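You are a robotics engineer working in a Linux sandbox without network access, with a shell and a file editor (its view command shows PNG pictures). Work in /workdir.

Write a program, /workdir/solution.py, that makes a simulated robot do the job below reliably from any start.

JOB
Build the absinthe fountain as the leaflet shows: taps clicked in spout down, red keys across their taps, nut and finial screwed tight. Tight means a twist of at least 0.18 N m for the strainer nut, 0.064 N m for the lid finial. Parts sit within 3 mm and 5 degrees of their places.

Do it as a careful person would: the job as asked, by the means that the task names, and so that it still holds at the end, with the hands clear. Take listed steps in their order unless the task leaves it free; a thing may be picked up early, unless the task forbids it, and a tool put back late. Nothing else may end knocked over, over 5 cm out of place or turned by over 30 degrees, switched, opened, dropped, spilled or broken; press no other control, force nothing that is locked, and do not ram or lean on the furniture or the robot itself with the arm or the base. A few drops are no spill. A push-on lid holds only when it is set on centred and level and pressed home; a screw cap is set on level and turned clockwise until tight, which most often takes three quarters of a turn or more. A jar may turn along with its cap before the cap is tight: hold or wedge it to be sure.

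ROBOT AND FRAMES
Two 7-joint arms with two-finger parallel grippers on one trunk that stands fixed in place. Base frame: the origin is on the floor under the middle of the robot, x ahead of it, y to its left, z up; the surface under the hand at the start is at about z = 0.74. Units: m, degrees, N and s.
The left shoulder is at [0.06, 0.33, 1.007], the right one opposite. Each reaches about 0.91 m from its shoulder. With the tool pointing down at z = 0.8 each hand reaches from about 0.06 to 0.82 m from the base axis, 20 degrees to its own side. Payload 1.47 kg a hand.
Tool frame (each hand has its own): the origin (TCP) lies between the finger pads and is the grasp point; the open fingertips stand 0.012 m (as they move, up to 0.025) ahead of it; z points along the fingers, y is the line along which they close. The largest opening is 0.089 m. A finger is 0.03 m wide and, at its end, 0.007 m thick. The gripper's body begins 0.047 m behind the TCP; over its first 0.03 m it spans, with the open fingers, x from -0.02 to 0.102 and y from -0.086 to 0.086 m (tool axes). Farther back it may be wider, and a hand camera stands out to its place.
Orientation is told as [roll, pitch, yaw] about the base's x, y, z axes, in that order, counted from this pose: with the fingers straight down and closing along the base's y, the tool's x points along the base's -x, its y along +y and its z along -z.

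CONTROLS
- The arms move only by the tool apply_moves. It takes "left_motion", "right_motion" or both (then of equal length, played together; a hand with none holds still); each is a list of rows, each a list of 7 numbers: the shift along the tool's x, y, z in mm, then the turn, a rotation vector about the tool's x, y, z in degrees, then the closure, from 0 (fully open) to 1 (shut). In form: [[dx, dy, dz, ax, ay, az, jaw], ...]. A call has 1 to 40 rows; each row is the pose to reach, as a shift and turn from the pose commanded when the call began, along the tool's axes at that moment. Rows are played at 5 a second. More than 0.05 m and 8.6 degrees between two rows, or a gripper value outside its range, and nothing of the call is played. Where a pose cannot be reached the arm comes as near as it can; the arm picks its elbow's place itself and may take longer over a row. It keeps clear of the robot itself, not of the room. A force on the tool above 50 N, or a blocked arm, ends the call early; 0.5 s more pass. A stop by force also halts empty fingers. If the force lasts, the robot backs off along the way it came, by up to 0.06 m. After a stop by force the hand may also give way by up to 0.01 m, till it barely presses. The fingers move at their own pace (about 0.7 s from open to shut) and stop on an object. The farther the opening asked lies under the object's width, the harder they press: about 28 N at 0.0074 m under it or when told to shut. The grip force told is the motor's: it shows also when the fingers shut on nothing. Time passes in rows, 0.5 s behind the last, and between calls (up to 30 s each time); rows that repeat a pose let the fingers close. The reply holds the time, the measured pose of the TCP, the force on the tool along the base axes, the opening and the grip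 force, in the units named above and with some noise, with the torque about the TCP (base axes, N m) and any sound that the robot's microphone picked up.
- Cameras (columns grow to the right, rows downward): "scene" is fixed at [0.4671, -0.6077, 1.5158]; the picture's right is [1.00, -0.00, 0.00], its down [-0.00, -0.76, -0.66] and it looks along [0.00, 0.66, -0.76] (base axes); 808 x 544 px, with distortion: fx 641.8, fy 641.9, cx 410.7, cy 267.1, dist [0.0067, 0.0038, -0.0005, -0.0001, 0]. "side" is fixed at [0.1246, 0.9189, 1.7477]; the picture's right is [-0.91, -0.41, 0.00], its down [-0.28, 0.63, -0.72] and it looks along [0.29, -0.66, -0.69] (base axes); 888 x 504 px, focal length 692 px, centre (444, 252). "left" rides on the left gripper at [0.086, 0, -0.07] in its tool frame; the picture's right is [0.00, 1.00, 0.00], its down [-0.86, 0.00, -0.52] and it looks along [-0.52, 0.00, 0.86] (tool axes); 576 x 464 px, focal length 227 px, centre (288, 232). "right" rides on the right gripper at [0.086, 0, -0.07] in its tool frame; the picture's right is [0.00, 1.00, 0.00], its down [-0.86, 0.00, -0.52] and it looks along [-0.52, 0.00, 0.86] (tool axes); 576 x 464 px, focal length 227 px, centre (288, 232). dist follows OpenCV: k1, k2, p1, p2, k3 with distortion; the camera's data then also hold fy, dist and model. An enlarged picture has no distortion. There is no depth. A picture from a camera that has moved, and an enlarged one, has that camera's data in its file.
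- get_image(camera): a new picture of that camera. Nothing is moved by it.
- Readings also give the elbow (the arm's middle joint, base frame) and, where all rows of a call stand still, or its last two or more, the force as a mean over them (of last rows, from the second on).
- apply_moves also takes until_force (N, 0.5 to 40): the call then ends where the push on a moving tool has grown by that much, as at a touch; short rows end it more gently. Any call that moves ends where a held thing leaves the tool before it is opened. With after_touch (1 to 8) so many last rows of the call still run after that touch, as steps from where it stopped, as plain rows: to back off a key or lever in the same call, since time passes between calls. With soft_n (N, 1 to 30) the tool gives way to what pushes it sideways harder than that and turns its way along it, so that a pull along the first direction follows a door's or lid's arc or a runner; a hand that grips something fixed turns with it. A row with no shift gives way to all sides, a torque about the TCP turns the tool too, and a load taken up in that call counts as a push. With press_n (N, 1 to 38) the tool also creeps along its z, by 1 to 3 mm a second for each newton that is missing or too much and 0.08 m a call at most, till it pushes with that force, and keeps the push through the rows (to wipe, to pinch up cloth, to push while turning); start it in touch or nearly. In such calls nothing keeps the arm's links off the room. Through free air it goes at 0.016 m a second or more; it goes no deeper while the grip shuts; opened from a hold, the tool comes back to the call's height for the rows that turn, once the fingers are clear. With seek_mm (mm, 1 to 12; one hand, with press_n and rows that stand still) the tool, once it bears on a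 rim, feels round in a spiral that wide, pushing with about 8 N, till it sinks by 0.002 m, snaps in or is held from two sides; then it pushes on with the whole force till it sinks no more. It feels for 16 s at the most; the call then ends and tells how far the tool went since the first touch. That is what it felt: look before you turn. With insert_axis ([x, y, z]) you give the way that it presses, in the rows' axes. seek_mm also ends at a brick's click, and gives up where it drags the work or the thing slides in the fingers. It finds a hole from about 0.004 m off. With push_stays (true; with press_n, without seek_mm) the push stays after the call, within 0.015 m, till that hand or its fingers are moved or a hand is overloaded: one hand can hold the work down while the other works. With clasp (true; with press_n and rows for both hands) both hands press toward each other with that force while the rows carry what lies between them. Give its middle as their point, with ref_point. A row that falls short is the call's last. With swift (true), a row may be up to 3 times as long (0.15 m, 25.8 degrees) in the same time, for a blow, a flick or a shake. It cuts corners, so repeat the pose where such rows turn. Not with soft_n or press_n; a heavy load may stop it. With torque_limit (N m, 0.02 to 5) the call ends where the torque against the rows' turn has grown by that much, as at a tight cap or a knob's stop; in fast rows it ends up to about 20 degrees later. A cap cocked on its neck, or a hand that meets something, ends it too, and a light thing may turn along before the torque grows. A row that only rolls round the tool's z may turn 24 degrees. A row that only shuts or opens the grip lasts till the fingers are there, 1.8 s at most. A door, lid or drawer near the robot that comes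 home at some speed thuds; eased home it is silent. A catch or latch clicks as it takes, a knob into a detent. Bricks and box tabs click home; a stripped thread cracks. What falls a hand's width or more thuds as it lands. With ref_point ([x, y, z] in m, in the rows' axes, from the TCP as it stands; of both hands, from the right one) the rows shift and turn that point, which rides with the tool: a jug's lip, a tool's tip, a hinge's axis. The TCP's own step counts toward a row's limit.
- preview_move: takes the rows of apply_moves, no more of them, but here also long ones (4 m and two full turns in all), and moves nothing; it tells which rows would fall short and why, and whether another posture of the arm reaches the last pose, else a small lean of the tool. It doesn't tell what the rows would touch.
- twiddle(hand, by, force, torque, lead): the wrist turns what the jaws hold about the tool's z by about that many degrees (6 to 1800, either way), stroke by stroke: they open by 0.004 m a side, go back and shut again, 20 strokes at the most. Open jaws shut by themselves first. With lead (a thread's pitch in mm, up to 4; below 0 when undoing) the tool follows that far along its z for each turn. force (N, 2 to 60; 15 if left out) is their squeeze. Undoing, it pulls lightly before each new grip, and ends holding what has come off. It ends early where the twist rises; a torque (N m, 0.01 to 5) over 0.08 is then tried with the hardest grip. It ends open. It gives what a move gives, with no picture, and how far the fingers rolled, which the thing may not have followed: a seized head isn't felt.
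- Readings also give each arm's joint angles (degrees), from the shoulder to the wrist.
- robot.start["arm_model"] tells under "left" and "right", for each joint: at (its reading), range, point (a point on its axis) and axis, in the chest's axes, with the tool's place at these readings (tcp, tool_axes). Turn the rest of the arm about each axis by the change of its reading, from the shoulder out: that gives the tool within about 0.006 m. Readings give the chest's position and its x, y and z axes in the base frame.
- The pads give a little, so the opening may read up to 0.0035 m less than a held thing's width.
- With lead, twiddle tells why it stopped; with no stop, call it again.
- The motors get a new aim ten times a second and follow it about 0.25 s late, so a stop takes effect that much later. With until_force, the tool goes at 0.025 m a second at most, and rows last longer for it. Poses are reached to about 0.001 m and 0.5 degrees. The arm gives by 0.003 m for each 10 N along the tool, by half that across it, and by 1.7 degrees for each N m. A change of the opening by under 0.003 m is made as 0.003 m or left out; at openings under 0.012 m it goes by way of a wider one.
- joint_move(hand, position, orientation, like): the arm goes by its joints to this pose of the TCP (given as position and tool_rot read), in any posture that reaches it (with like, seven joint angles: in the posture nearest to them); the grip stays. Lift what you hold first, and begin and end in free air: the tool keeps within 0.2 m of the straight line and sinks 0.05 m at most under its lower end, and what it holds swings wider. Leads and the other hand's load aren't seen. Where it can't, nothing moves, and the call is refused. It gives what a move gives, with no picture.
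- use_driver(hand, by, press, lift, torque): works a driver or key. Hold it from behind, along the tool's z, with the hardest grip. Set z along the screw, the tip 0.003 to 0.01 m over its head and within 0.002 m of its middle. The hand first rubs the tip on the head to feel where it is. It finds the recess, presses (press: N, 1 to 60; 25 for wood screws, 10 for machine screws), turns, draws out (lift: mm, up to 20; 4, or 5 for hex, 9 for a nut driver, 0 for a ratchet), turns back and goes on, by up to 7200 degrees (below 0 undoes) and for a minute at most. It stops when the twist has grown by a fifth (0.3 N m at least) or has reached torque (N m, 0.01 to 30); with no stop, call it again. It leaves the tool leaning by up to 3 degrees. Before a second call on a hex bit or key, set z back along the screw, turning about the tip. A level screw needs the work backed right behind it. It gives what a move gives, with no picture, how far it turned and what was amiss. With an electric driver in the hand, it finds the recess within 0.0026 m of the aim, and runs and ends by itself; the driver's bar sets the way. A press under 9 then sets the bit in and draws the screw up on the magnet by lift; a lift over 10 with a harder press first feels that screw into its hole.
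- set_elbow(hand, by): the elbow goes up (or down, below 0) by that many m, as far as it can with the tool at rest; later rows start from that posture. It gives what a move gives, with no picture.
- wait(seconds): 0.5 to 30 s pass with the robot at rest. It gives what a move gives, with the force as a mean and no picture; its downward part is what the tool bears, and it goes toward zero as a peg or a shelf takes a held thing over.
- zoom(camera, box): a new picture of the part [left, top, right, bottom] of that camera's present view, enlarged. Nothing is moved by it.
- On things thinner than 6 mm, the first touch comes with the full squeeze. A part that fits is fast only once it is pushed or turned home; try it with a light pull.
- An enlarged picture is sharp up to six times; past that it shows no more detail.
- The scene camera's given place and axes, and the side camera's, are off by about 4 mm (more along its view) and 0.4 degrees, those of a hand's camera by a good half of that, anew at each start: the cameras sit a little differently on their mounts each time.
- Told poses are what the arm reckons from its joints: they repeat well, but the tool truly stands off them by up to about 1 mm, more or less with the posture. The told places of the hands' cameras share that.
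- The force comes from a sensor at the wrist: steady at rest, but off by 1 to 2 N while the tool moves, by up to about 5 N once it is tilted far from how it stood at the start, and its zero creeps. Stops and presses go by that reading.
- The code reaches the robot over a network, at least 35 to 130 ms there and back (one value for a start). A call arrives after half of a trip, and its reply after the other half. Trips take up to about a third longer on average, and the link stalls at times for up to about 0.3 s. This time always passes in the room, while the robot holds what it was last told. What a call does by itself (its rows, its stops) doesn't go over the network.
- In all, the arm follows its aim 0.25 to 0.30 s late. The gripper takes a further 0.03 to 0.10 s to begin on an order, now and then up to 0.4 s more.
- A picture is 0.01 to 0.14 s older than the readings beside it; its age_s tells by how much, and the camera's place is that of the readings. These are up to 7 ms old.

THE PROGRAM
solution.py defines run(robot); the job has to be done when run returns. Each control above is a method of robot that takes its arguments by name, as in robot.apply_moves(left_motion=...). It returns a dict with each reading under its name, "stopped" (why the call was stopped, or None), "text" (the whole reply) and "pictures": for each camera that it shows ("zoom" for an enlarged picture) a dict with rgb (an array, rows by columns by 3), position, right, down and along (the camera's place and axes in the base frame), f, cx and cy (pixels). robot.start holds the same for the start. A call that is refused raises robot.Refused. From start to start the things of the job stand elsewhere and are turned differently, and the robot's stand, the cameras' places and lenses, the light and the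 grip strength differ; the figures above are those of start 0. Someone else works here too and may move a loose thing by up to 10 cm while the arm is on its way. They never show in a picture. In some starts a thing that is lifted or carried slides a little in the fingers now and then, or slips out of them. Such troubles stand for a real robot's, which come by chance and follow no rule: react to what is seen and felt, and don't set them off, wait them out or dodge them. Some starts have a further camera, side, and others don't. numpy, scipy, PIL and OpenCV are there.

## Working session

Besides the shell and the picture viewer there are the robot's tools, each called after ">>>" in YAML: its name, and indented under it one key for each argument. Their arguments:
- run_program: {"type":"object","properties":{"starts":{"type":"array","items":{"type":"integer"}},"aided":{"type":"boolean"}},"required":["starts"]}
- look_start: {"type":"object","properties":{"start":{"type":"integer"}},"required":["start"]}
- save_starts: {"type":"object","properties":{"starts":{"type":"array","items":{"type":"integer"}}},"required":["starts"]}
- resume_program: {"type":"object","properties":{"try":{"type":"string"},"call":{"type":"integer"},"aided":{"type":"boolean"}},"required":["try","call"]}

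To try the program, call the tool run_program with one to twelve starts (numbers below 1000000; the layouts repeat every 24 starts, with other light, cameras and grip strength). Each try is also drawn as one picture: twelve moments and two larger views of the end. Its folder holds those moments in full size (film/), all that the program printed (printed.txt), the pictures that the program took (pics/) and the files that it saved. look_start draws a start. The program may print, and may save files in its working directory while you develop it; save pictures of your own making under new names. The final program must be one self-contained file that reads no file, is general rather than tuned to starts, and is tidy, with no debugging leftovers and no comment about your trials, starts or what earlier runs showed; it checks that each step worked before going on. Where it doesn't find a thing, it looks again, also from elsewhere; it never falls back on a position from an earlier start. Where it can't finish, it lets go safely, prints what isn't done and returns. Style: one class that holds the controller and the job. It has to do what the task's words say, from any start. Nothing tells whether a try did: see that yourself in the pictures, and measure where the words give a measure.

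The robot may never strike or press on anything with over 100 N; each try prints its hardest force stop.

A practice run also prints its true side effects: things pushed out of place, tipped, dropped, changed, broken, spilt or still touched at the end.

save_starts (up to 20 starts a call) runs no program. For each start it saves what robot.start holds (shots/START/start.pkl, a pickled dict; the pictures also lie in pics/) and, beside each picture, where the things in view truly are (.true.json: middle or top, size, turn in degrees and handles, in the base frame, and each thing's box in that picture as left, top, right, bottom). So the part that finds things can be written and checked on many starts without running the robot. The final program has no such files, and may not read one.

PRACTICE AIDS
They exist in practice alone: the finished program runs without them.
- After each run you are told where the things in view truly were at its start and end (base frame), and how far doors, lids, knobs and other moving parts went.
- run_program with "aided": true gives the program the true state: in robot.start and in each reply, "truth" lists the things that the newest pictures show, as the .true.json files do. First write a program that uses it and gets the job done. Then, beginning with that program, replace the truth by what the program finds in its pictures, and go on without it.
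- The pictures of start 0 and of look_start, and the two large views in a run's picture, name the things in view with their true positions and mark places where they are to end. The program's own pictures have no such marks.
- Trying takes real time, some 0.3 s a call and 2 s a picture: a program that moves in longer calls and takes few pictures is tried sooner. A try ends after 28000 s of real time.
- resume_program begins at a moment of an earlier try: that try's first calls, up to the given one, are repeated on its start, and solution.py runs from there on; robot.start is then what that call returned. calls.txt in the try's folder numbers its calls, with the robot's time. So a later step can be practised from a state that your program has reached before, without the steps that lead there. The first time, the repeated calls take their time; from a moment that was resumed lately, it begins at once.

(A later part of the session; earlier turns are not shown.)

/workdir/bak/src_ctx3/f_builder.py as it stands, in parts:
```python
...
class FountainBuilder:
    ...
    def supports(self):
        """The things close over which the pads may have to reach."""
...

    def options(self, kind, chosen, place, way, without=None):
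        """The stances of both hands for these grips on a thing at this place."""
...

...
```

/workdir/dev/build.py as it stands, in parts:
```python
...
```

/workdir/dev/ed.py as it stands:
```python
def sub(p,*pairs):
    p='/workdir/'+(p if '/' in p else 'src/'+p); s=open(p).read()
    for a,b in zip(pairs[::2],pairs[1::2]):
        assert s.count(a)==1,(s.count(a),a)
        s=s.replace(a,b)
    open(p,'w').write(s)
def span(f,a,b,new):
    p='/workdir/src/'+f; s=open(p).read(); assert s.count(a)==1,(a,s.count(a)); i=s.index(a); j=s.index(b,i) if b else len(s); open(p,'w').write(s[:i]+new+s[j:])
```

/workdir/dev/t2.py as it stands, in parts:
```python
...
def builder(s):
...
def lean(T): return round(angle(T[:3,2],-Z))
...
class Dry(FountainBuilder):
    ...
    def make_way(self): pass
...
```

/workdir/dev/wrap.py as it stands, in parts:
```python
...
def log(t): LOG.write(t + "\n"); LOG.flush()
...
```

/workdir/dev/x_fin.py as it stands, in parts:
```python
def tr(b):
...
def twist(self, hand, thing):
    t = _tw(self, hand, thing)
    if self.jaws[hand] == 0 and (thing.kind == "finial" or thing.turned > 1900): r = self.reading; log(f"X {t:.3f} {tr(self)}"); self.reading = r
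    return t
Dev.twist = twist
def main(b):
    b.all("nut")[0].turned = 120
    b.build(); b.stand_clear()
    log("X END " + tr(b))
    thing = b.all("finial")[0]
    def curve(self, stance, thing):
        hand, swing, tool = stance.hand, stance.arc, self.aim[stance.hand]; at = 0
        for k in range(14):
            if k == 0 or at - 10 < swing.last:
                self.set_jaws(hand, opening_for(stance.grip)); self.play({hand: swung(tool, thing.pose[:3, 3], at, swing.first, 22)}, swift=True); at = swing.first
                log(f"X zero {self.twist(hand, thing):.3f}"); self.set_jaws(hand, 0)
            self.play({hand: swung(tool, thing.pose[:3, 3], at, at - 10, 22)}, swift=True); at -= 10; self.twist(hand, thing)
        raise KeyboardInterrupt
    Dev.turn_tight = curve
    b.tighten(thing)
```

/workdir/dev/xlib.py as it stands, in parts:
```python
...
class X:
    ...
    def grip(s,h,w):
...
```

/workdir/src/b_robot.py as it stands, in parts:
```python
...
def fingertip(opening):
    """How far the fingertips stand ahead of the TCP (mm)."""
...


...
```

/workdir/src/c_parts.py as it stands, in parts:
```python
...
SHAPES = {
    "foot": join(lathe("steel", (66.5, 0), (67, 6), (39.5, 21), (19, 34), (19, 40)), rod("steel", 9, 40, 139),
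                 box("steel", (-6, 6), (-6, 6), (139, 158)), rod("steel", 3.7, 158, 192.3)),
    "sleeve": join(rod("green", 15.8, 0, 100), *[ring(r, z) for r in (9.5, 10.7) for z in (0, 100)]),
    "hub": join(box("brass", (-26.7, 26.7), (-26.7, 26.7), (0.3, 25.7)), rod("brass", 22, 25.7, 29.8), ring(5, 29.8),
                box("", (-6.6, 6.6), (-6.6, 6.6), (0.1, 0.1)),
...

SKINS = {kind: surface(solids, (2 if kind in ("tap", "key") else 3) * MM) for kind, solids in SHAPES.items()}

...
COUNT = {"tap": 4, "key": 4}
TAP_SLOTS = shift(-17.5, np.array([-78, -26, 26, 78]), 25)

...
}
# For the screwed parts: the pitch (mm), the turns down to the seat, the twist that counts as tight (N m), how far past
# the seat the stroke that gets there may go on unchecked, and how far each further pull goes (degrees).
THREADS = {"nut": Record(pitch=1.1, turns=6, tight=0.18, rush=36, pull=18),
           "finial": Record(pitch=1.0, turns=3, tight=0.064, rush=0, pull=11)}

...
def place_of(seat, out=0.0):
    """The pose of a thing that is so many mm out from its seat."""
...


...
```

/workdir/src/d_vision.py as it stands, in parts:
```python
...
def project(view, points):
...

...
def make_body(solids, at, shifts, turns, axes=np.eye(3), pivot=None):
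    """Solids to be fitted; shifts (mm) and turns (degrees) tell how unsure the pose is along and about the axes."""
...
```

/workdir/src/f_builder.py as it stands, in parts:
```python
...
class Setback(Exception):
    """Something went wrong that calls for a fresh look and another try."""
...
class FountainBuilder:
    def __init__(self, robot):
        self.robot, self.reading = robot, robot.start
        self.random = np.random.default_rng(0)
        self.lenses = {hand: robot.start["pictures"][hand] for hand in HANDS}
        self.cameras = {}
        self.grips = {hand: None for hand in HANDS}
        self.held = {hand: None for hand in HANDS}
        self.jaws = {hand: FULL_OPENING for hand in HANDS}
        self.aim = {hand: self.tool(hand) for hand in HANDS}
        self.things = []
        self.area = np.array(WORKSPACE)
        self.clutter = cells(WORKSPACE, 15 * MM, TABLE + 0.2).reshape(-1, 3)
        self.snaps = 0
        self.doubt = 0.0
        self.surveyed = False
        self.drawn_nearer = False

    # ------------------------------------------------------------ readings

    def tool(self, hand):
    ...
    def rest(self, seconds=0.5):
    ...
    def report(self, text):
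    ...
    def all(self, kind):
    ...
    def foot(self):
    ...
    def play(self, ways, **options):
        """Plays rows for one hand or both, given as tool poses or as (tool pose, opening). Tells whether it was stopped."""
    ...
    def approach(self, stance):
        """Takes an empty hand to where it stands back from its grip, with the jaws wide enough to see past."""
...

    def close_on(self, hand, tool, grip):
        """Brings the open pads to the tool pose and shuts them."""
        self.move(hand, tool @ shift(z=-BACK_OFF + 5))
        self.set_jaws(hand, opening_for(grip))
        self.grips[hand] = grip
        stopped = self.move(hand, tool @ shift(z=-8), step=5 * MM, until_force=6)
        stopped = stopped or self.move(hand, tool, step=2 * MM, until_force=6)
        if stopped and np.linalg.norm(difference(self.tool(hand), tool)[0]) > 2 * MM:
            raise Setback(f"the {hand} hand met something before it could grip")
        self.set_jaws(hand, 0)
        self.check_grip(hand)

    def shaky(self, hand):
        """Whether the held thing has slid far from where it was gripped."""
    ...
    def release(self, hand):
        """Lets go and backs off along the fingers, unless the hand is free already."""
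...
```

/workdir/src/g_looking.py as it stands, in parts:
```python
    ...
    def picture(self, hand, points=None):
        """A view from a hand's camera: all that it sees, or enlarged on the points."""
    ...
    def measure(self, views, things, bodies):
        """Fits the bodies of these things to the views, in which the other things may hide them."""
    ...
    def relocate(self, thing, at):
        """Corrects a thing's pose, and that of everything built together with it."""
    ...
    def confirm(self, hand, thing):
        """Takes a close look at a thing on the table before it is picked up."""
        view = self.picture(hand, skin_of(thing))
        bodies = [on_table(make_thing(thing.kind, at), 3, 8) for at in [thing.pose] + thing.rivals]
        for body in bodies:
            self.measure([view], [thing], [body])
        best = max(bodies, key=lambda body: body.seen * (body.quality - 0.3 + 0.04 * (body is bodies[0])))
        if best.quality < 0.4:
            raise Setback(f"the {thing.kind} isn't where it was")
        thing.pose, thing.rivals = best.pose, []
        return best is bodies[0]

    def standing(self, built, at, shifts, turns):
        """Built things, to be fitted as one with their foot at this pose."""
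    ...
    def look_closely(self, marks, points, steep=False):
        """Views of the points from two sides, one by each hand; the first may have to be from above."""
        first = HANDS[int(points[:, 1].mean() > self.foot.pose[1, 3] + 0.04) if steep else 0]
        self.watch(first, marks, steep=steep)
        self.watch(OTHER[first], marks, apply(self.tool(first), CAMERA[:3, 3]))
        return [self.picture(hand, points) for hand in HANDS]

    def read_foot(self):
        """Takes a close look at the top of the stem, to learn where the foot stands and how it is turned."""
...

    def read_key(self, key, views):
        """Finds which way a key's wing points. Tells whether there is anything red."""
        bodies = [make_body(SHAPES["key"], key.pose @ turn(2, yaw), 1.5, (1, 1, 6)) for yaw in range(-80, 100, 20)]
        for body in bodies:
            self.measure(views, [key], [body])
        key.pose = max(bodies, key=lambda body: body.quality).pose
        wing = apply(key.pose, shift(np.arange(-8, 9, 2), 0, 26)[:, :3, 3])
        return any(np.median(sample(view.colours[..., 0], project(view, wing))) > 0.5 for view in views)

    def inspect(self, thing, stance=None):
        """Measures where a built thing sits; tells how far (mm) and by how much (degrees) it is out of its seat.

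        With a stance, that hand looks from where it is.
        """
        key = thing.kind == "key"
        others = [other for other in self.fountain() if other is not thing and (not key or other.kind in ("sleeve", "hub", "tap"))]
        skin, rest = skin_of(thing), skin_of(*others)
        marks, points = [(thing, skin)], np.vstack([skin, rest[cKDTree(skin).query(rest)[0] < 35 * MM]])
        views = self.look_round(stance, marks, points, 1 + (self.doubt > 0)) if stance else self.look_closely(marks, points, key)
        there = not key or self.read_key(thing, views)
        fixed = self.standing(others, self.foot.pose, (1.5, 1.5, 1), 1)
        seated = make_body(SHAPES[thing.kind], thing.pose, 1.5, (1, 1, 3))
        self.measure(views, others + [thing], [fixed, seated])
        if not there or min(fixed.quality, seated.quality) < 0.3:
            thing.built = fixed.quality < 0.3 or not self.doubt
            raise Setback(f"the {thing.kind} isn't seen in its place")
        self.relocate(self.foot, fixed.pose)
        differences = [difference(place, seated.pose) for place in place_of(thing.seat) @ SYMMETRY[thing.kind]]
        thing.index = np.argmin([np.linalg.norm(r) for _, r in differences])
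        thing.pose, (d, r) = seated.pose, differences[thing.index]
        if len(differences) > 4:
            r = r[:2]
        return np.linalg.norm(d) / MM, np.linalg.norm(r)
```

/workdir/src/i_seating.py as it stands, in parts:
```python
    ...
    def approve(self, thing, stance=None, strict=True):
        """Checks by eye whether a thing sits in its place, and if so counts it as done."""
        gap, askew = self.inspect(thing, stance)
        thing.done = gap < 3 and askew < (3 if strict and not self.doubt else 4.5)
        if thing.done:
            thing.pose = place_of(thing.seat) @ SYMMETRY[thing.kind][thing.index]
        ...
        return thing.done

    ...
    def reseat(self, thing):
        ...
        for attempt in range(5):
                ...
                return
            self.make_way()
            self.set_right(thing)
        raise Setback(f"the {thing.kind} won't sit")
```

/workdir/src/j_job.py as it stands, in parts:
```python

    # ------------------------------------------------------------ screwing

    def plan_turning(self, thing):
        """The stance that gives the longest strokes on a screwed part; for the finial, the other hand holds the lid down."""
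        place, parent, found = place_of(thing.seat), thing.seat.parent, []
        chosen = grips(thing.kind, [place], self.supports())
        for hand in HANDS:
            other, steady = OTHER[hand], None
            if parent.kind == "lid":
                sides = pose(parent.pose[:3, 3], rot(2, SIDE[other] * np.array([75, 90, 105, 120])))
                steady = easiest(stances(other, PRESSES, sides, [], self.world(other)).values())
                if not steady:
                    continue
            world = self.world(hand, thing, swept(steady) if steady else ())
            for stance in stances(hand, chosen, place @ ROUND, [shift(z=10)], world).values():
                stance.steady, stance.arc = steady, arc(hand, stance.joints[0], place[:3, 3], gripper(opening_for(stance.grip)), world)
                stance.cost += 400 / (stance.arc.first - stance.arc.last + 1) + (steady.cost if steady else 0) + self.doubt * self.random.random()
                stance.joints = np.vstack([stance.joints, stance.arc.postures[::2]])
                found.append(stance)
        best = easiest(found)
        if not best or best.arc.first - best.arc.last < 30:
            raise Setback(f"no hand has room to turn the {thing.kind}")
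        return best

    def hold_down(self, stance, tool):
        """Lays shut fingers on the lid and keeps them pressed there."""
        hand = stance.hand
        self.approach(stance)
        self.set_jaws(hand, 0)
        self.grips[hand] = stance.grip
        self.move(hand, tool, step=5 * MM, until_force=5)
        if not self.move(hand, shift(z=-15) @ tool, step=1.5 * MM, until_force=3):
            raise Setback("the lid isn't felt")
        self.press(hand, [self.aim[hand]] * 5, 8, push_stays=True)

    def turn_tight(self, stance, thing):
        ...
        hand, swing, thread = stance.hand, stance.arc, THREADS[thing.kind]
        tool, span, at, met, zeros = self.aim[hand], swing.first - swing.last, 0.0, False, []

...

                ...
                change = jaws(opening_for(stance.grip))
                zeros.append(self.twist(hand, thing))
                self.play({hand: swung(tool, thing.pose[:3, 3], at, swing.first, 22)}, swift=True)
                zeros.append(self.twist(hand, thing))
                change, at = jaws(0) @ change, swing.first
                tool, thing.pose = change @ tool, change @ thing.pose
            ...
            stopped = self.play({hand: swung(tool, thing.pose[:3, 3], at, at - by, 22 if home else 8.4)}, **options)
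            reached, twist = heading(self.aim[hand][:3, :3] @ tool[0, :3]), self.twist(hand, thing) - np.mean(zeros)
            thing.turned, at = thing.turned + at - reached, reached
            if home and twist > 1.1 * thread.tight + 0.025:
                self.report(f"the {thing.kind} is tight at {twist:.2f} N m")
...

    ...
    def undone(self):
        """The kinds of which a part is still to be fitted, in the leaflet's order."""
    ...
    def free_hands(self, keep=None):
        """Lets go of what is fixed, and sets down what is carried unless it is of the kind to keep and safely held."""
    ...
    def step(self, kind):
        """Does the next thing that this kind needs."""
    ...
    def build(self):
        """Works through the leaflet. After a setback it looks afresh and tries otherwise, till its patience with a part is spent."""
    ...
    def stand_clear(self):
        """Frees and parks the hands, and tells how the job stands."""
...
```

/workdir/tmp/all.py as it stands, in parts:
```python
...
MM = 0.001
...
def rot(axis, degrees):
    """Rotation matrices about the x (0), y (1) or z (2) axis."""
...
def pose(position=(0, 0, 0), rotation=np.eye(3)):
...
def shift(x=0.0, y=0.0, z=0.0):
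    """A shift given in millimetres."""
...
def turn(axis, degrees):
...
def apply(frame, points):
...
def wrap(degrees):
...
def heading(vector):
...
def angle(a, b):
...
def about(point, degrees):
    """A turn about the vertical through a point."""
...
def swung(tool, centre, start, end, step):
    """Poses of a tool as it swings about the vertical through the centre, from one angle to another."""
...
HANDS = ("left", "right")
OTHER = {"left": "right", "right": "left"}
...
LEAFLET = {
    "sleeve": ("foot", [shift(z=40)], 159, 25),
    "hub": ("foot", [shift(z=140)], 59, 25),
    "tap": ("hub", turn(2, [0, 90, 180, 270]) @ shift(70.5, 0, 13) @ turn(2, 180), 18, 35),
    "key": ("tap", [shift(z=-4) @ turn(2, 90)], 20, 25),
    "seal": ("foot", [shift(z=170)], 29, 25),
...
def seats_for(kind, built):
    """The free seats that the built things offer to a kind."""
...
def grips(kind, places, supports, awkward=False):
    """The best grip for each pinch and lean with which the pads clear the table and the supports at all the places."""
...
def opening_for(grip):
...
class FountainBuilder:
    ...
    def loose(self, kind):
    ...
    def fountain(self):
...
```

```bash
cd /workdir/dev; cat > e1.py <<'E'
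from ed import *
s=open('/workdir/src/d_vision.py').read()
open('/workdir/src/d_vision.py','w').write(s.rstrip('\n')+'''


def turned_key(view, at):
    """A standing key's pose, turned so that its wing is as wide as the red patch in every direction; None if no turn fits."""
    red = view.colours @ (1, 0.7, 0) > 0.3
    patches = cv2.findContours(red.astype(np.uint8), cv2.RETR_EXTERNAL, cv2.CHAIN_APPROX_NONE)[0]
    if not patches:
        return None
    centre = project(view, apply(at, WING_CORE.mean(0))).tolist()
    patch = max(patches, key=lambda outline: cv2.pointPolygonTest(outline, centre, True))
    ways, poses = rot(2, np.arange(0, 180, 2))[:, :2, 0].T, at @ turn(2, np.arange(-90, 90, 0.25))
    cores = project(view, np.array([apply(turned, WING_CORE) for turned in poses]))
    rims = (np.ptp(patch[:, 0] @ ways, axis=0) - np.ptp(cores @ ways, axis=1)) / 2 * np.linalg.norm(view.eye - at[:3, 3]) / view.f
    best = np.abs(rims - np.median(rims, 1)[:, None]).mean(1).argmin()
    fits = np.abs(rims[best] - WING_RIM).mean() < MM and cv2.pointPolygonTest(patch, centre, True) > -0.02 * view.f
    return poses[best] if fits else None
''')
sub('c_parts.py','''SKINS = {''','''# A key's wing is rounded: a box with these corners, and a rim of this width all round.
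WING_CORE, WING_RIM = np.array(list(product((-9.7, 9.7), (-0.6, 0.6), (19.9, 30.1)))) * MM, 2.4 * MM

SKINS = {''')
sub('g_looking.py','''        thing.pose, thing.rivals = best.pose, []
''','''        turned = turned_key(view, best.pose) if thing.kind == "key" and angle(best.pose[:3, 2], Z) < 10 else None
        thing.pose, thing.rivals = best.pose if turned is None else turned, []
''')
span('g_looking.py','    def read_key(','    def inspect(','')
sub('g_looking.py','''        there = not key or self.read_key(thing, views)
        fixed = self.standing(others, self.foot.pose, (1.5, 1.5, 1), 1)
        seated = make_body(SHAPES[thing.kind], thing.pose, 1.5, (1, 1, 3))
        self.measure(views, others + [thing], [fixed, seated])
        if not there or min(fixed.quality, seated.quality) < 0.3:
''','''        at = turned_key(views[0], pose(thing.pose[:3, 3], place_of(thing.seat)[:3, :3])) if key else thing.pose
        fixed = self.standing(others, self.foot.pose, (1.5, 1.5, 1), 1)
        seated = make_body(SHAPES[thing.kind], thing.pose if at is None else at, 1.5, (0.5, 0.5, 0) if key else (1, 1, 3))
        self.measure(views, others + [thing], [fixed, seated])
        if at is None or min(fixed.quality, seated.quality) < 0.3:
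''','''        return [self.picture(hand, points) for hand in HANDS]

    def read_foot''','''        return [self.picture(hand, points) for hand in (first, OTHER[first])]

    def read_foot''')
sub('i_seating.py','''        thing.done = gap < 3 and askew < (3 if strict and not self.doubt else 4.5)
''','''        thing.done = max(gap, askew) < (3 if strict and not self.doubt else 4)
''')
sub('j_job.py','''                zeros.append(self.twist(hand, thing))
                self.play({hand: swung(tool, thing.pose[:3, 3], at, swing.first, 22)}, swift=True)
                zeros.append(self.twist(hand, thing))
''','''                idle.append((1, at / 100, self.twist(hand, thing)))
                self.play({hand: swung(tool, thing.pose[:3, 3], at, swing.first, 22)}, swift=True)
                idle.append((1, swing.first / 100, self.twist(hand, thing)))
''','met, zeros = self.aim','met, idle = self.aim','''            reached, twist = heading(self.aim[hand][:3, :3] @ tool[0, :3]), self.twist(hand, thing) - np.mean(zeros)
''','''            reached = heading(self.aim[hand][:3, :3] @ tool[0, :3])
            zero = np.linalg.lstsq(np.array(idle)[:, :2], np.array(idle)[:, 2], rcond=0.05)[0] @ (1, reached / 100)
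            twist = self.twist(hand, thing) - zero
''','1.1 * thread.tight + 0.025','1.1 * thread.tight + 0.04',
'''    # ------------------------------------------------------------ screwing

''','''    # ------------------------------------------------------------ screwing

    def square_hub(self):
        """The hub has play on the stem. Feels for both ends of it, with open pads round a spout, and leaves the hub midway."""
        centre, found = self.foot.pose[:3, 3], []
        for tap in self.all("tap"):
            chosen = [grip for grip in grips("tap", [tap.pose], self.supports()) if grip.width < 10 and grip.tool[0, 2] > 0.6]
            found += self.options("tap", chosen, tap.pose, about(centre, np.array([-18, 18])), tap).values()
        if not found:
            raise Setback("no hand can get at a spout")
        stance = min(found, key=lambda stance: stance.cost + self.doubt * self.random.random())
        hand, at, ends = stance.hand, 0.0, []
        self.approach(stance)
        self.reach_round(hand, stance.tool, stance.grip)
        self.rest()
        zero, slack = self.twist(hand, self.foot), np.degrees((opening_for(stance.grip) - stance.grip.width) / SPOUT_REACH)
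        for sense in (-1, 1):
            while sense * (zero - self.twist(hand, self.foot)) < 0.15:
                at += sense
                if abs(at) > 18 or self.play({hand: [about(centre, at) @ stance.tool] * 2}):
                    raise Setback("the hub's play isn't felt")
            ends.append(wrap(heading(self.tool(hand)[:3, 3] - centre) - heading(stance.tool[:3, 3] - centre)))
        if ends[1] - ends[0] < slack + 4:
            raise Setback("the hub doesn't turn freely")
        for goal in (np.mean(ends) - slack / 2, np.mean(ends)):
            self.play({hand: swung(stance.tool, centre, at, goal, 1)})
            at = goal
        self.release(hand)
        self.relocate(self.foot, about(centre, at) @ self.foot.pose)
        self.squared = True
        self.report(f"the hub is set in the middle of its play of {ends[1] - ends[0] - slack:.1f} degrees")
        self.read_foot()

''','''        else:
            self.make_way()
            (self.tighten''','''        elif kind == "nut" and not self.squared and self.doubt < 1.5:
            self.make_way()
            self.square_hub()
        else:
            self.make_way()
            (self.tighten''')
sub('f_builder.py','''        self.drawn_nearer = False
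''','''        self.drawn_nearer = False
        self.squared = False
''','''    def close_on(self, hand, tool, grip):
        """Brings the open pads to the tool pose and shuts them."""
''','''    def reach_round(self, hand, tool, grip):
        """Brings the open pads to the tool pose."""
''','''            raise Setback(f"the {hand} hand met something before it could grip")
''','''            raise Setback(f"the {hand} hand met something before it could grip")

    def close_on(self, hand, tool, grip):
        self.reach_round(hand, tool, grip)
''')
sub('c_parts.py','rush=0, pull=11','rush=0, pull=8','''TAP_SLOTS =''','''SPOUT_REACH = 100
TAP_SLOTS =''')
E
python3 e1.py; cd ..; grep -n "look_closely" src/*; python3 dev/build.py doubt=2; sed -n 1,60p dev/t2.py
```

```text
src/g_looking.py:164:    def look_closely(self, marks, points, steep=False):
src/g_looking.py:177:        views = self.look_closely([(foot, top)], top)
src/g_looking.py:212:        views = self.look_round(stance, marks, points, 1 + (self.doubt > 0)) if stance else self.look_closely(marks, points, key)
117556 bytes 2303 lines
from lib import *
import time
class Fake: pass
def builder(s):
    r=Fake(); r.start={'pictures':{h:None for h in HANDS}}
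    for h in HANDS:
        T=pose((0.36, 0.48 * SIDE[h], 1.12), rot(2, 180 + 20 * SIDE[h]) @ rot(1, 10) @ DOWN); q=follow(h,T[None,None])[1][0,0]
        r.start.update({h+'_joint angles':q,h+'_grip_width':0.0887,h+'_position':T[:3,3],h+'_tool_rot':[0,0,0]})
    b=Dry(r)
    b.things,b.area,b.clutter=pickle.load(open(f'/workdir/tmp/world{s}.pkl','rb'))
    for t in b.things: t.done=False
    h=b.all('hub')[0]
    if h.pose[2,2]<0: h.pose=h.rivals[0]
    return b
def lean(T): return round(angle(T[:3,2],-Z))
d=lambda p:f"{p.pick.hand[0]}{p.pick.grip.width:.0f}/{lean(p.pick.tool)}/{lean(p.put.tool)}={p.cost:.1f}"
class Dry(FountainBuilder):
    out=[]
    def make_way(self): pass
    def take(self,p): return True
    def put_down(self,p): self.out.append(f'[{p.thing.kind} {d(p)} up{p.place[2,2]:.0f} {np.round(p.place[:2,3],2)}]'); p.thing.pose=p.place
    def approach(self,s): self.out.append(f'DRAG {s.hand} {lean(s.tool)}'); self.foot.pose=pose(-X*0.036)@self.foot.pose; raise Setback()
    def hand_over(self,t,seats):
        p=self.relay(t,seats); self.out.append(f'RELAY {d(p)}' if p else 'norelay'); raise Setback()
if __name__=='__main__':
  for s in map(int,sys.argv[1:]):
    b=builder(s); b.foot.pose=pose(b.foot.pose[:3,3]); b.foot.built=True; out=b.out=[]; t0=time.time(); x0=np.round(b.foot.pose[:2,3],2)
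    try: b.make_room()
    except Setback: pass
    for k in LEAFLET:
        out.append(k+':')
        while b.loose(k):
            try: p=b.fetch(k); out.append(d(p)+(f'(b{lean(p.backing.tool)})' if k=='tap' else '')); t,seat=p.thing,p.seat
            except Setback as e: out.append('NONE'); t,seat=b.loose(k)[0],seats_for(k,b.fountain())[0]
            t.pose=place_of(seat); t.built=True; t.seat=seat
            if k in THREADS:
                try: q=b.plan_turning(t); out.append(f'turn {q.hand[0]}{lean(q.tool)} {q.arc.first}..{q.arc.last}'+(f' press{lean(q.steady.tool)}' if q.steady else ''))
                except Setback as e: out.append('NOTURN')
    print(s,x0,' '.join(out),f'{time.time()-t0:.0f}s',flush=True)
```

```bash
cd /workdir; cat > dev/t9.py <<'E'
from t2 import *
for s in map(int,sys.argv[1:]):
    b=builder(s); p=b.foot.pose[:3,3].copy(); p[0]=p[0]-0.036*(p[0]>0.69); out=[]
    for yaw in (0,8):
        b=builder(s); b.foot.pose=pose(p,rot(2,yaw)); b.foot.built=True
        for k in LEAFLET:
            if k=='lid': break
            while b.loose(k):
                t,seat=b.loose(k)[0],seats_for(k,b.fountain())[0]; t.pose=place_of(seat); t.built=t.done=True; t.seat=seat
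        def app(st): 
            out.append(f"{st.hand} lean {lean(st.tool)} cost {st.cost:.1f} at {heading(st.tool[:3,3]-p):.0f} tip {np.round(apply(st.grip.tool,(0,0,fingertip(20)*MM))/MM)}"); raise Setback()
        b.approach=app
        try: b.square_hub()
        except Setback as e: out.append(str(e))
    print(s,p.round(2),*out,flush=True)
E
cd dev; python3 t9.py 0 1 2 3 4 5 6 7 8 9 10 11 12 13; grep -n "def fingertip" -A4 ../src/b_robot.py
```

```text
0 [0.62 0.04 0.74] left lean 45 cost 1.6 at 90 tip [-20.  -0. -11.]  left lean 45 cost 1.6 at 98 tip [-20.  -0. -11.] 
1 [ 0.62 -0.06  0.74] right lean 45 cost 1.6 at -90 tip [-20.  -0. -11.]  right lean 40 cost 1.7 at -82 tip [-21.   0. -11.] 
2 [ 0.67 -0.06  0.74] right lean 45 cost 2.1 at -90 tip [-20.   0. -11.]  right lean 55 cost 2.8 at -172 tip [-17.  -0.  -8.] 
3 [ 0.62 -0.01  0.74] right lean 45 cost 1.5 at -90 tip [-20.  -0. -11.]  right lean 45 cost 1.7 at -82 tip [-20.   0. -11.] 
4 [0.62 0.09 0.74] left lean 45 cost 1.6 at 90 tip [-20.   0. -11.]  left lean 45 cost 1.5 at 98 tip [-20.  -0. -11.] 
5 [ 0.62 -0.06  0.74] right lean 45 cost 1.6 at -90 tip [-20.   0. -11.]  right lean 40 cost 1.7 at -82 tip [-21.   0. -11.] 
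6 [ 0.69 -0.06  0.74] right lean 40 cost 2.5 at -90 tip [-21.  -0. -11.]  right lean 50 cost 2.4 at -172 tip [-19.   0. -10.] 
7 [0.67 0.09 0.74] left lean 40 cost 2.0 at 90 tip [-21.  -0. -11.]  left lean 45 cost 1.6 at 98 tip [-20.   0. -11.] 
82:def fingertip(opening):
83-    """How far the fingertips stand ahead of the TCP (mm)."""
84-    return np.sqrt(54.7 ** 2 - (opening / 2 - 9) ** 2) - 29.6
85-
86-Traceback (most recent call last):
  File "/workdir/dev/t9.py", line 3, in <module>
    b=builder(s); p=b.foot.pose[:3,3].copy(); p[0]=p[0]-0.036*(p[0]>0.69); out=[]
  File "/workdir/dev/t2.py", line 10, in builder
    b.things,b.area,b.clutter=pickle.load(open(f'/workdir/tmp/world{s}.pkl','rb'))
                                          ~~~~^^^^^^^^^^^^^^^^^^^^^^^^^^^^^^^^^^^
FileNotFoundError: [Errno 2] No such file or directory: '/workdir/tmp/world8.pkl'
```

```bash
cd /workdir/dev; python3 - <<'E'
from ed import *
sub('j_job.py','chosen, tap.pose, about','chosen, tap.pose @ shift(-5), about')
s=open('x_fin.py').read()
s=s.replace('''    b.build(); b.stand_clear()
''','''    b.squared = False
    for k in range(2):
        log("X " + tr(b)); b.make_way(); b.square_hub()
    log("X " + tr(b))
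    while b.undone() and b.undone()[0] in ("nut", "lid", "finial"): b.free_hands(); b.step(b.undone()[0])
    b.make_way()
''').replace('thing.kind == "finial" or thing.turned > 1900)','thing.kind == "finial" and thing.turned > 900)').replace("range(14)","range(10)")
s=s.replace('''    return t
Dev''','''    if thing.kind == "foot": log(f"   tw {t:.3f}")
    return t
Dev''')
open('x_sq.py','w').write(s)
E
cd ..; python3 dev/build.py state=runs/043_start8/s1258_nut.pkl main=dev/x_sq.py
```

```text
183642 bytes 2338 lines
```

>>> resume_program:
  try: "043_start8"
  call: 1258
  aided: true

```text
start 8: the program ran to its end; ended at 3459 s after 458 calls; force stops 0; side effects: af lid is still touched; af finial is still touched; picture: runs/053_start8/film.png
truly, at the start (base frame, m): stem sleeve middle [0.637, -0.027, 0.79], turned -6.0 degrees; tap hub middle [0.635, -0.116, 0.755], turned 0.0 degrees; tap key middle [0.525, -0.083, 0.756], turned 171.0 degrees; tap key middle [0.693, -0.236, 0.756], turned -102.0 degrees; tap key middle [0.68, -0.191, 0.756], turned -71.0 degrees; tap key middle [0.496, 0.086, 0.756], turned 32.0 degrees; bowl seal middle [0.879, -0.082, 0.744], turned -26.0 degrees; fountain bowl middle [0.684, 0.292, 0.782], turned -163.0 degrees; fountain lid middle [0.546, 0.247, 0.765], turned 94.0 degrees; drip tap middle [0.414, 0.322, 0.761], turned -91.0 degrees; drip tap middle [0.413, 0.27, 0.761], turned -91.0 degrees; drip tap middle [0.412, 0.218, 0.761], turned -91.0 degrees; drip tap middle [0.411, 0.166, 0.761], turned -91.0 degrees; strainer nut middle [0.742, 0.045, 0.752], turned -99.0 degrees; lid finial middle [0.707, -0.096, 0.751], turned 118.0 degrees; tap holder middle [0.418, 0.244, 0.748],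 turned -91.0 degrees
truly, at the end (base frame, m): stem sleeve middle [0.621, 0.091, 0.83], turned -11.0 degrees; tap hub middle [0.621, 0.09, 0.895], turned 1.0 degrees; tap key middle [0.62, 0.162, 0.906], turned 4.0 degrees; tap key middle [0.406, 0.081, 0.747], turned -74.0 degrees; tap key middle [0.622, 0.019, 0.906], turned 3.0 degrees; tap key middle [0.692, 0.091, 0.906], turned 92.0 degrees; bowl seal middle [0.622, 0.09, 0.914], turned -17.0 degrees; fountain bowl middle [0.622, 0.09, 0.961], turned -167.0 degrees; fountain lid middle [0.623, 0.09, 1.022], turned 4.0 degrees; drip tap middle [0.557, 0.09, 0.886], turned -89.0 degrees; drip tap middle [0.62, 0.15, 0.889], turned -179.0 degrees; drip tap middle [0.622, 0.031, 0.889], turned 1.0 degrees; drip tap middle [0.68, 0.091, 0.889], turned 91.0 degrees; strainer nut middle [0.621, 0.09, 0.957], turned 35.0 degrees; lid finial middle [0.623, 0.09, 1.053], turned -166.0 degrees; fountain foot middle [0.621, 0.09, 0.837], turned -90.0 degrees
2610 s: the hub is set in the middle of its play of 11.3 degrees
2712 s: the hub is set in the middle of its play of 10.8 degrees
2950 s: the nut is tight at 0.25 N m
2965 s: the nut sits: 0.4 mm, 0.6 degrees
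3098 s: the lid sits: 1.6 mm, 0.2 degrees
3316 s: the finial is tight at 0.18 N m
3330 s: the finial sits: 0.5 mm, 0.2 degrees
calls 1699 real 4260 cpu 324
```

```bash
cd /workdir; grep "^X\|heard\|^==" runs/053_start8/log.txt | cut -c1-140; grep "   tw " runs/053_start8/log.txt | awk '{printf "%s ", $2}'; echo; tail -32 runs/053_start8/log.txt | grep "^#" | cut -c1-200 | sed 's/\[(.*)\]//'
```

```text
X {hub: [0],key: [4,3,91],bowl: [-168],nut: [-58],z: 0.751}
== #1301 2610s the hub is set in the middle of its play of 11.3 degrees
X {hub: [1],key: [5,4,92],bowl: [-165],nut: [-58],z: 0.751,foot: [-90]}
== #1354 2712s the hub is set in the middle of its play of 10.8 degrees
X {hub: [1],key: [5,4,92],bowl: [-165],nut: [-58],z: 0.751,foot: [-90]}
== step nut at call 1364 clock 2725.8 real 2553 cpu 101
== turning left lean 10 arc 70..-50 cost 4.1
== #1458 2950s the nut is tight at 0.25 N m
== #1467 2965s the nut sits: 0.4 mm, 0.6 degrees
== step lid at call 1475 clock 2980.2 real 3088 cpu 179
== take lid at [0.547 0.248 0.738] w=22 left lean 10 cost 1.5 -> left lean 10 cost 0.8 
== #1527 3098s the lid sits: 1.6 mm, 0.2 degrees
== step finial at call 1527 clock 3098.1 real 3229 cpu 202
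== take finial at [ 0.723 -0.094  0.756] w=23 right lean 20 cost 1.9 -> right lean 80 cost 1.9 
== step finial at call 1568 clock 3177.2 real 3337 cpu 208
== turning left lean 10 arc 80..-40 cost 5.9
X -0.088 {hub: [1],key: [5,3,92],bowl: [-167],lid: [58],nut: [35],finial: [-103],z: 1.053,foot: [-90]}
X 0.112 {hub: [1],key: [5,3,92],bowl: [-167],lid: [57],nut: [35],finial: [-112],z: 1.053,foot: [-90]}
X 0.184 {hub: [1],key: [4,3,92],bowl: [-167],lid: [54],nut: [35],finial: [-115],z: 1.053,foot: [-90]}
== #1636 3316s the finial is tight at 0.18 N m
== #1646 3330s the finial sits: 0.5 mm, 0.2 degrees
X END {hub: [1],key: [5,3,92],bowl: [-167],lid: [55],nut: [35],finial: [-114],z: 1.053}
== turning left lean 10 arc 80..-40 cost 5.9
X zero -0.000
X 0.304 {hub: [1],key: [5,3,92],bowl: [-167],lid: [48],nut: [35],finial: [-122],z: 1.053,foot: [-90]}
X 0.376 {hub: [1],key: [5,3,92],bowl: [-167],lid: [42],nut: [35],finial: [-128],z: 1.053,foot: [-90]}
X 0.203 {hub: [1],key: [5,3,92],bowl: [-167],lid: [41],nut: [35],finial: [-129],z: 1.053,foot: [-90]}
X 0.191 {hub: [1],key: [5,3,92],bowl: [-167],lid: [41],nut: [35],finial: [-129],z: 1.053,foot: [-90]}
X 0.199 {hub: [1],key: [5,3,92],bowl: [-167],lid: [41],nut: [35],finial: [-129],z: 1.053,foot: [-90]}
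X 0.198 {hub: [1],key: [5,3,92],bowl: [-167],lid: [37],nut: [35],finial: [-132],z: 1.053,foot: [-90]}
X 0.241 {hub: [1],key: [5,3,92],bowl: [-167],lid: [28],nut: [35],finial: [-141],z: 1.053,foot: [-90]}
X 0.338 {hub: [1],key: [4,3,92],bowl: [-167],lid: [21],nut: [35],finial: [-148],z: 1.053,foot: [-90]}
X 0.251 {hub: [1],key: [4,3,92],bowl: [-167],lid: [13],nut: [35],finial: [-156],z: 1.053,foot: [-90]}
X 0.195 {hub: [1],key: [4,3,92],bowl: [-167],lid: [4],nut: [35],finial: [-166],z: 1.053,foot: [-90]}
0.027 0.027 0.017 0.091 0.027 0.072 0.095 0.076 0.108 0.109 0.297 0.297 -0.041 0.026 0.013 0.021 0.091 0.060 0.027 0.027 0.024 -0.063 -0.030 0.006 0.015 -0.031 -0.018 0.069 0.007 0.042 -0.048 -0.328 0.005 0.005 -0.004 -0.015 0.008 0.042 -0.014 -0.022 0.064 0.034 0.000 0.169 0.169 0.097 -0.027 -0.030 0.020 -0.076 0.008 -0.078 0.028 -0.030 0.016 -0.074 0.026 -0.077 -0.136 0.035 -0.035 -0.070 -0.079 -0.218 
#1689 3448.7 apply   l p=[619.9,89.1,1061.0] r=[-0.4,10.2,-144.0] F=[0.4,0.1,-0.8] M=[0.03,0.06,0.03] w=22.4  
#1690 3449.5 apply  {'swift': True} l p=[620.1,89.1,1060.9] r=[-0.2,10.3,-153.8] F=[1.7,-0.8,-0.5] M=[0.02,-0.04,0.3] w=22.4  
#1691 3450.6 apply  {'swift': True} l p=[620.4,89.9,1061.0] r=[-0.1,10.4,-163.6] F=[5.0,-1.6,-0.8] M=[-0.14,-0.14,0.37] w=22.7  
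#1692 3451.6 apply  {'swift': True} l p=[619.2,90.1,1061.0] r=[-0.1,10.2,-173.9] F=[1.2,-0.8,-0.6] M=[-0.1,-0.01,0.2] w=22.7  
#1693 3452.6 apply  {'swift': True} l p=[619.6,90.7,1060.9] r=[-0.2,9.9,176.2] F=[0.0,-0.2,-0.4] M=[-0.02,0.01,0.19] w=22.4  
#1694 3453.6 apply  {'swift': True} l p=[618.9,91.8,1060.8] r=[-0.4,9.8,166.2] F=[-1.3,0.7,-0.6] M=[0.03,0.04,0.2] w=22.7  
#1695 3454.6 apply  {'swift': True} l p=[619.8,91.7,1061.3] r=[-0.5,9.9,156.0] F=[2.4,-0.5,-0.3] M=[-0.01,-0.03,0.2] w=22.4  
#1696 3455.5 apply  {'swift': True} l p=[619.8,92.1,1061.3] r=[-0.2,9.9,146.1] F=[-0.2,-0.1,-0.6] M=[-0.02,0.0,0.24] w=22.4  
#1697 3456.5 apply  {'swift': True} l p=[620.4,92.5,1061.1] r=[-0.2,10.1,136.4] F=[1.2,-0.2,-0.4] M=[0.0,-0.04,0.34] w=22.4  
#1698 3457.5 apply  {'swift': True} l p=[621.5,92.7,1061.1] r=[-0.2,10.0,126.1] F=[4.5,-0.7,-0.4] M=[0.0,-0.03,0.26] w=22.4  
#1699 3458.5 apply  {'swift': True} l p=[621.3,93.2,1061.1] r=[-0.1,9.9,116.1] F=[1.7,0.3,-0.4] M=[-0.08,-0.08,0.2] w=22.4  
```

```bash
cd /workdir/dev; python3 - <<'E'
from ed import *
span('j_job.py','''        for sense in (-1, 1):
            while sense''','''        self.read_foot()

    def plan_turning''','''        for sense in (-1, 1):
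            while sense * at < 18 and sense * (zero - self.twist(hand, self.foot)) < 0.17:
                at += sense
                if self.play({hand: [about(centre, at) @ stance.tool] * 3}):
                    raise Setback(f"the {hand} hand was stopped at the spout")
            ends.append(wrap(heading(self.tool(hand)[:3, 3] - centre) - heading(stance.tool[:3, 3] - centre)))
        play, midway = ends[1] - ends[0] - slack, ends[1] - slack / 2 - HUB_PLAY / 2
        if play < HUB_PLAY - 2.5:
            raise Setback("the hub doesn't turn freely")
        for goal in (midway - slack / 2, midway):
            self.play({hand: swung(stance.tool, centre, at, goal, 1)})
            at = goal
        self.release(hand)
        self.relocate(self.foot, about(centre, at) @ self.foot.pose)
        self.squared = True
        self.report(f"the hub is set in the middle of its play of {play:.1f} degrees")
''')
sub('c_parts.py','''SPOUT_REACH = 100
''','')
sub('c_parts.py','''# For the screwed parts:''','''# How far a spout stands from the stem (mm), and how far the hub can turn on the stem's square (degrees).
SPOUT_REACH, HUB_PLAY = 100, 11
# For the screwed parts:''')
E
cd ..; python3 dev/build.py doubt=2
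```

```text
117750 bytes 2305 lines
```

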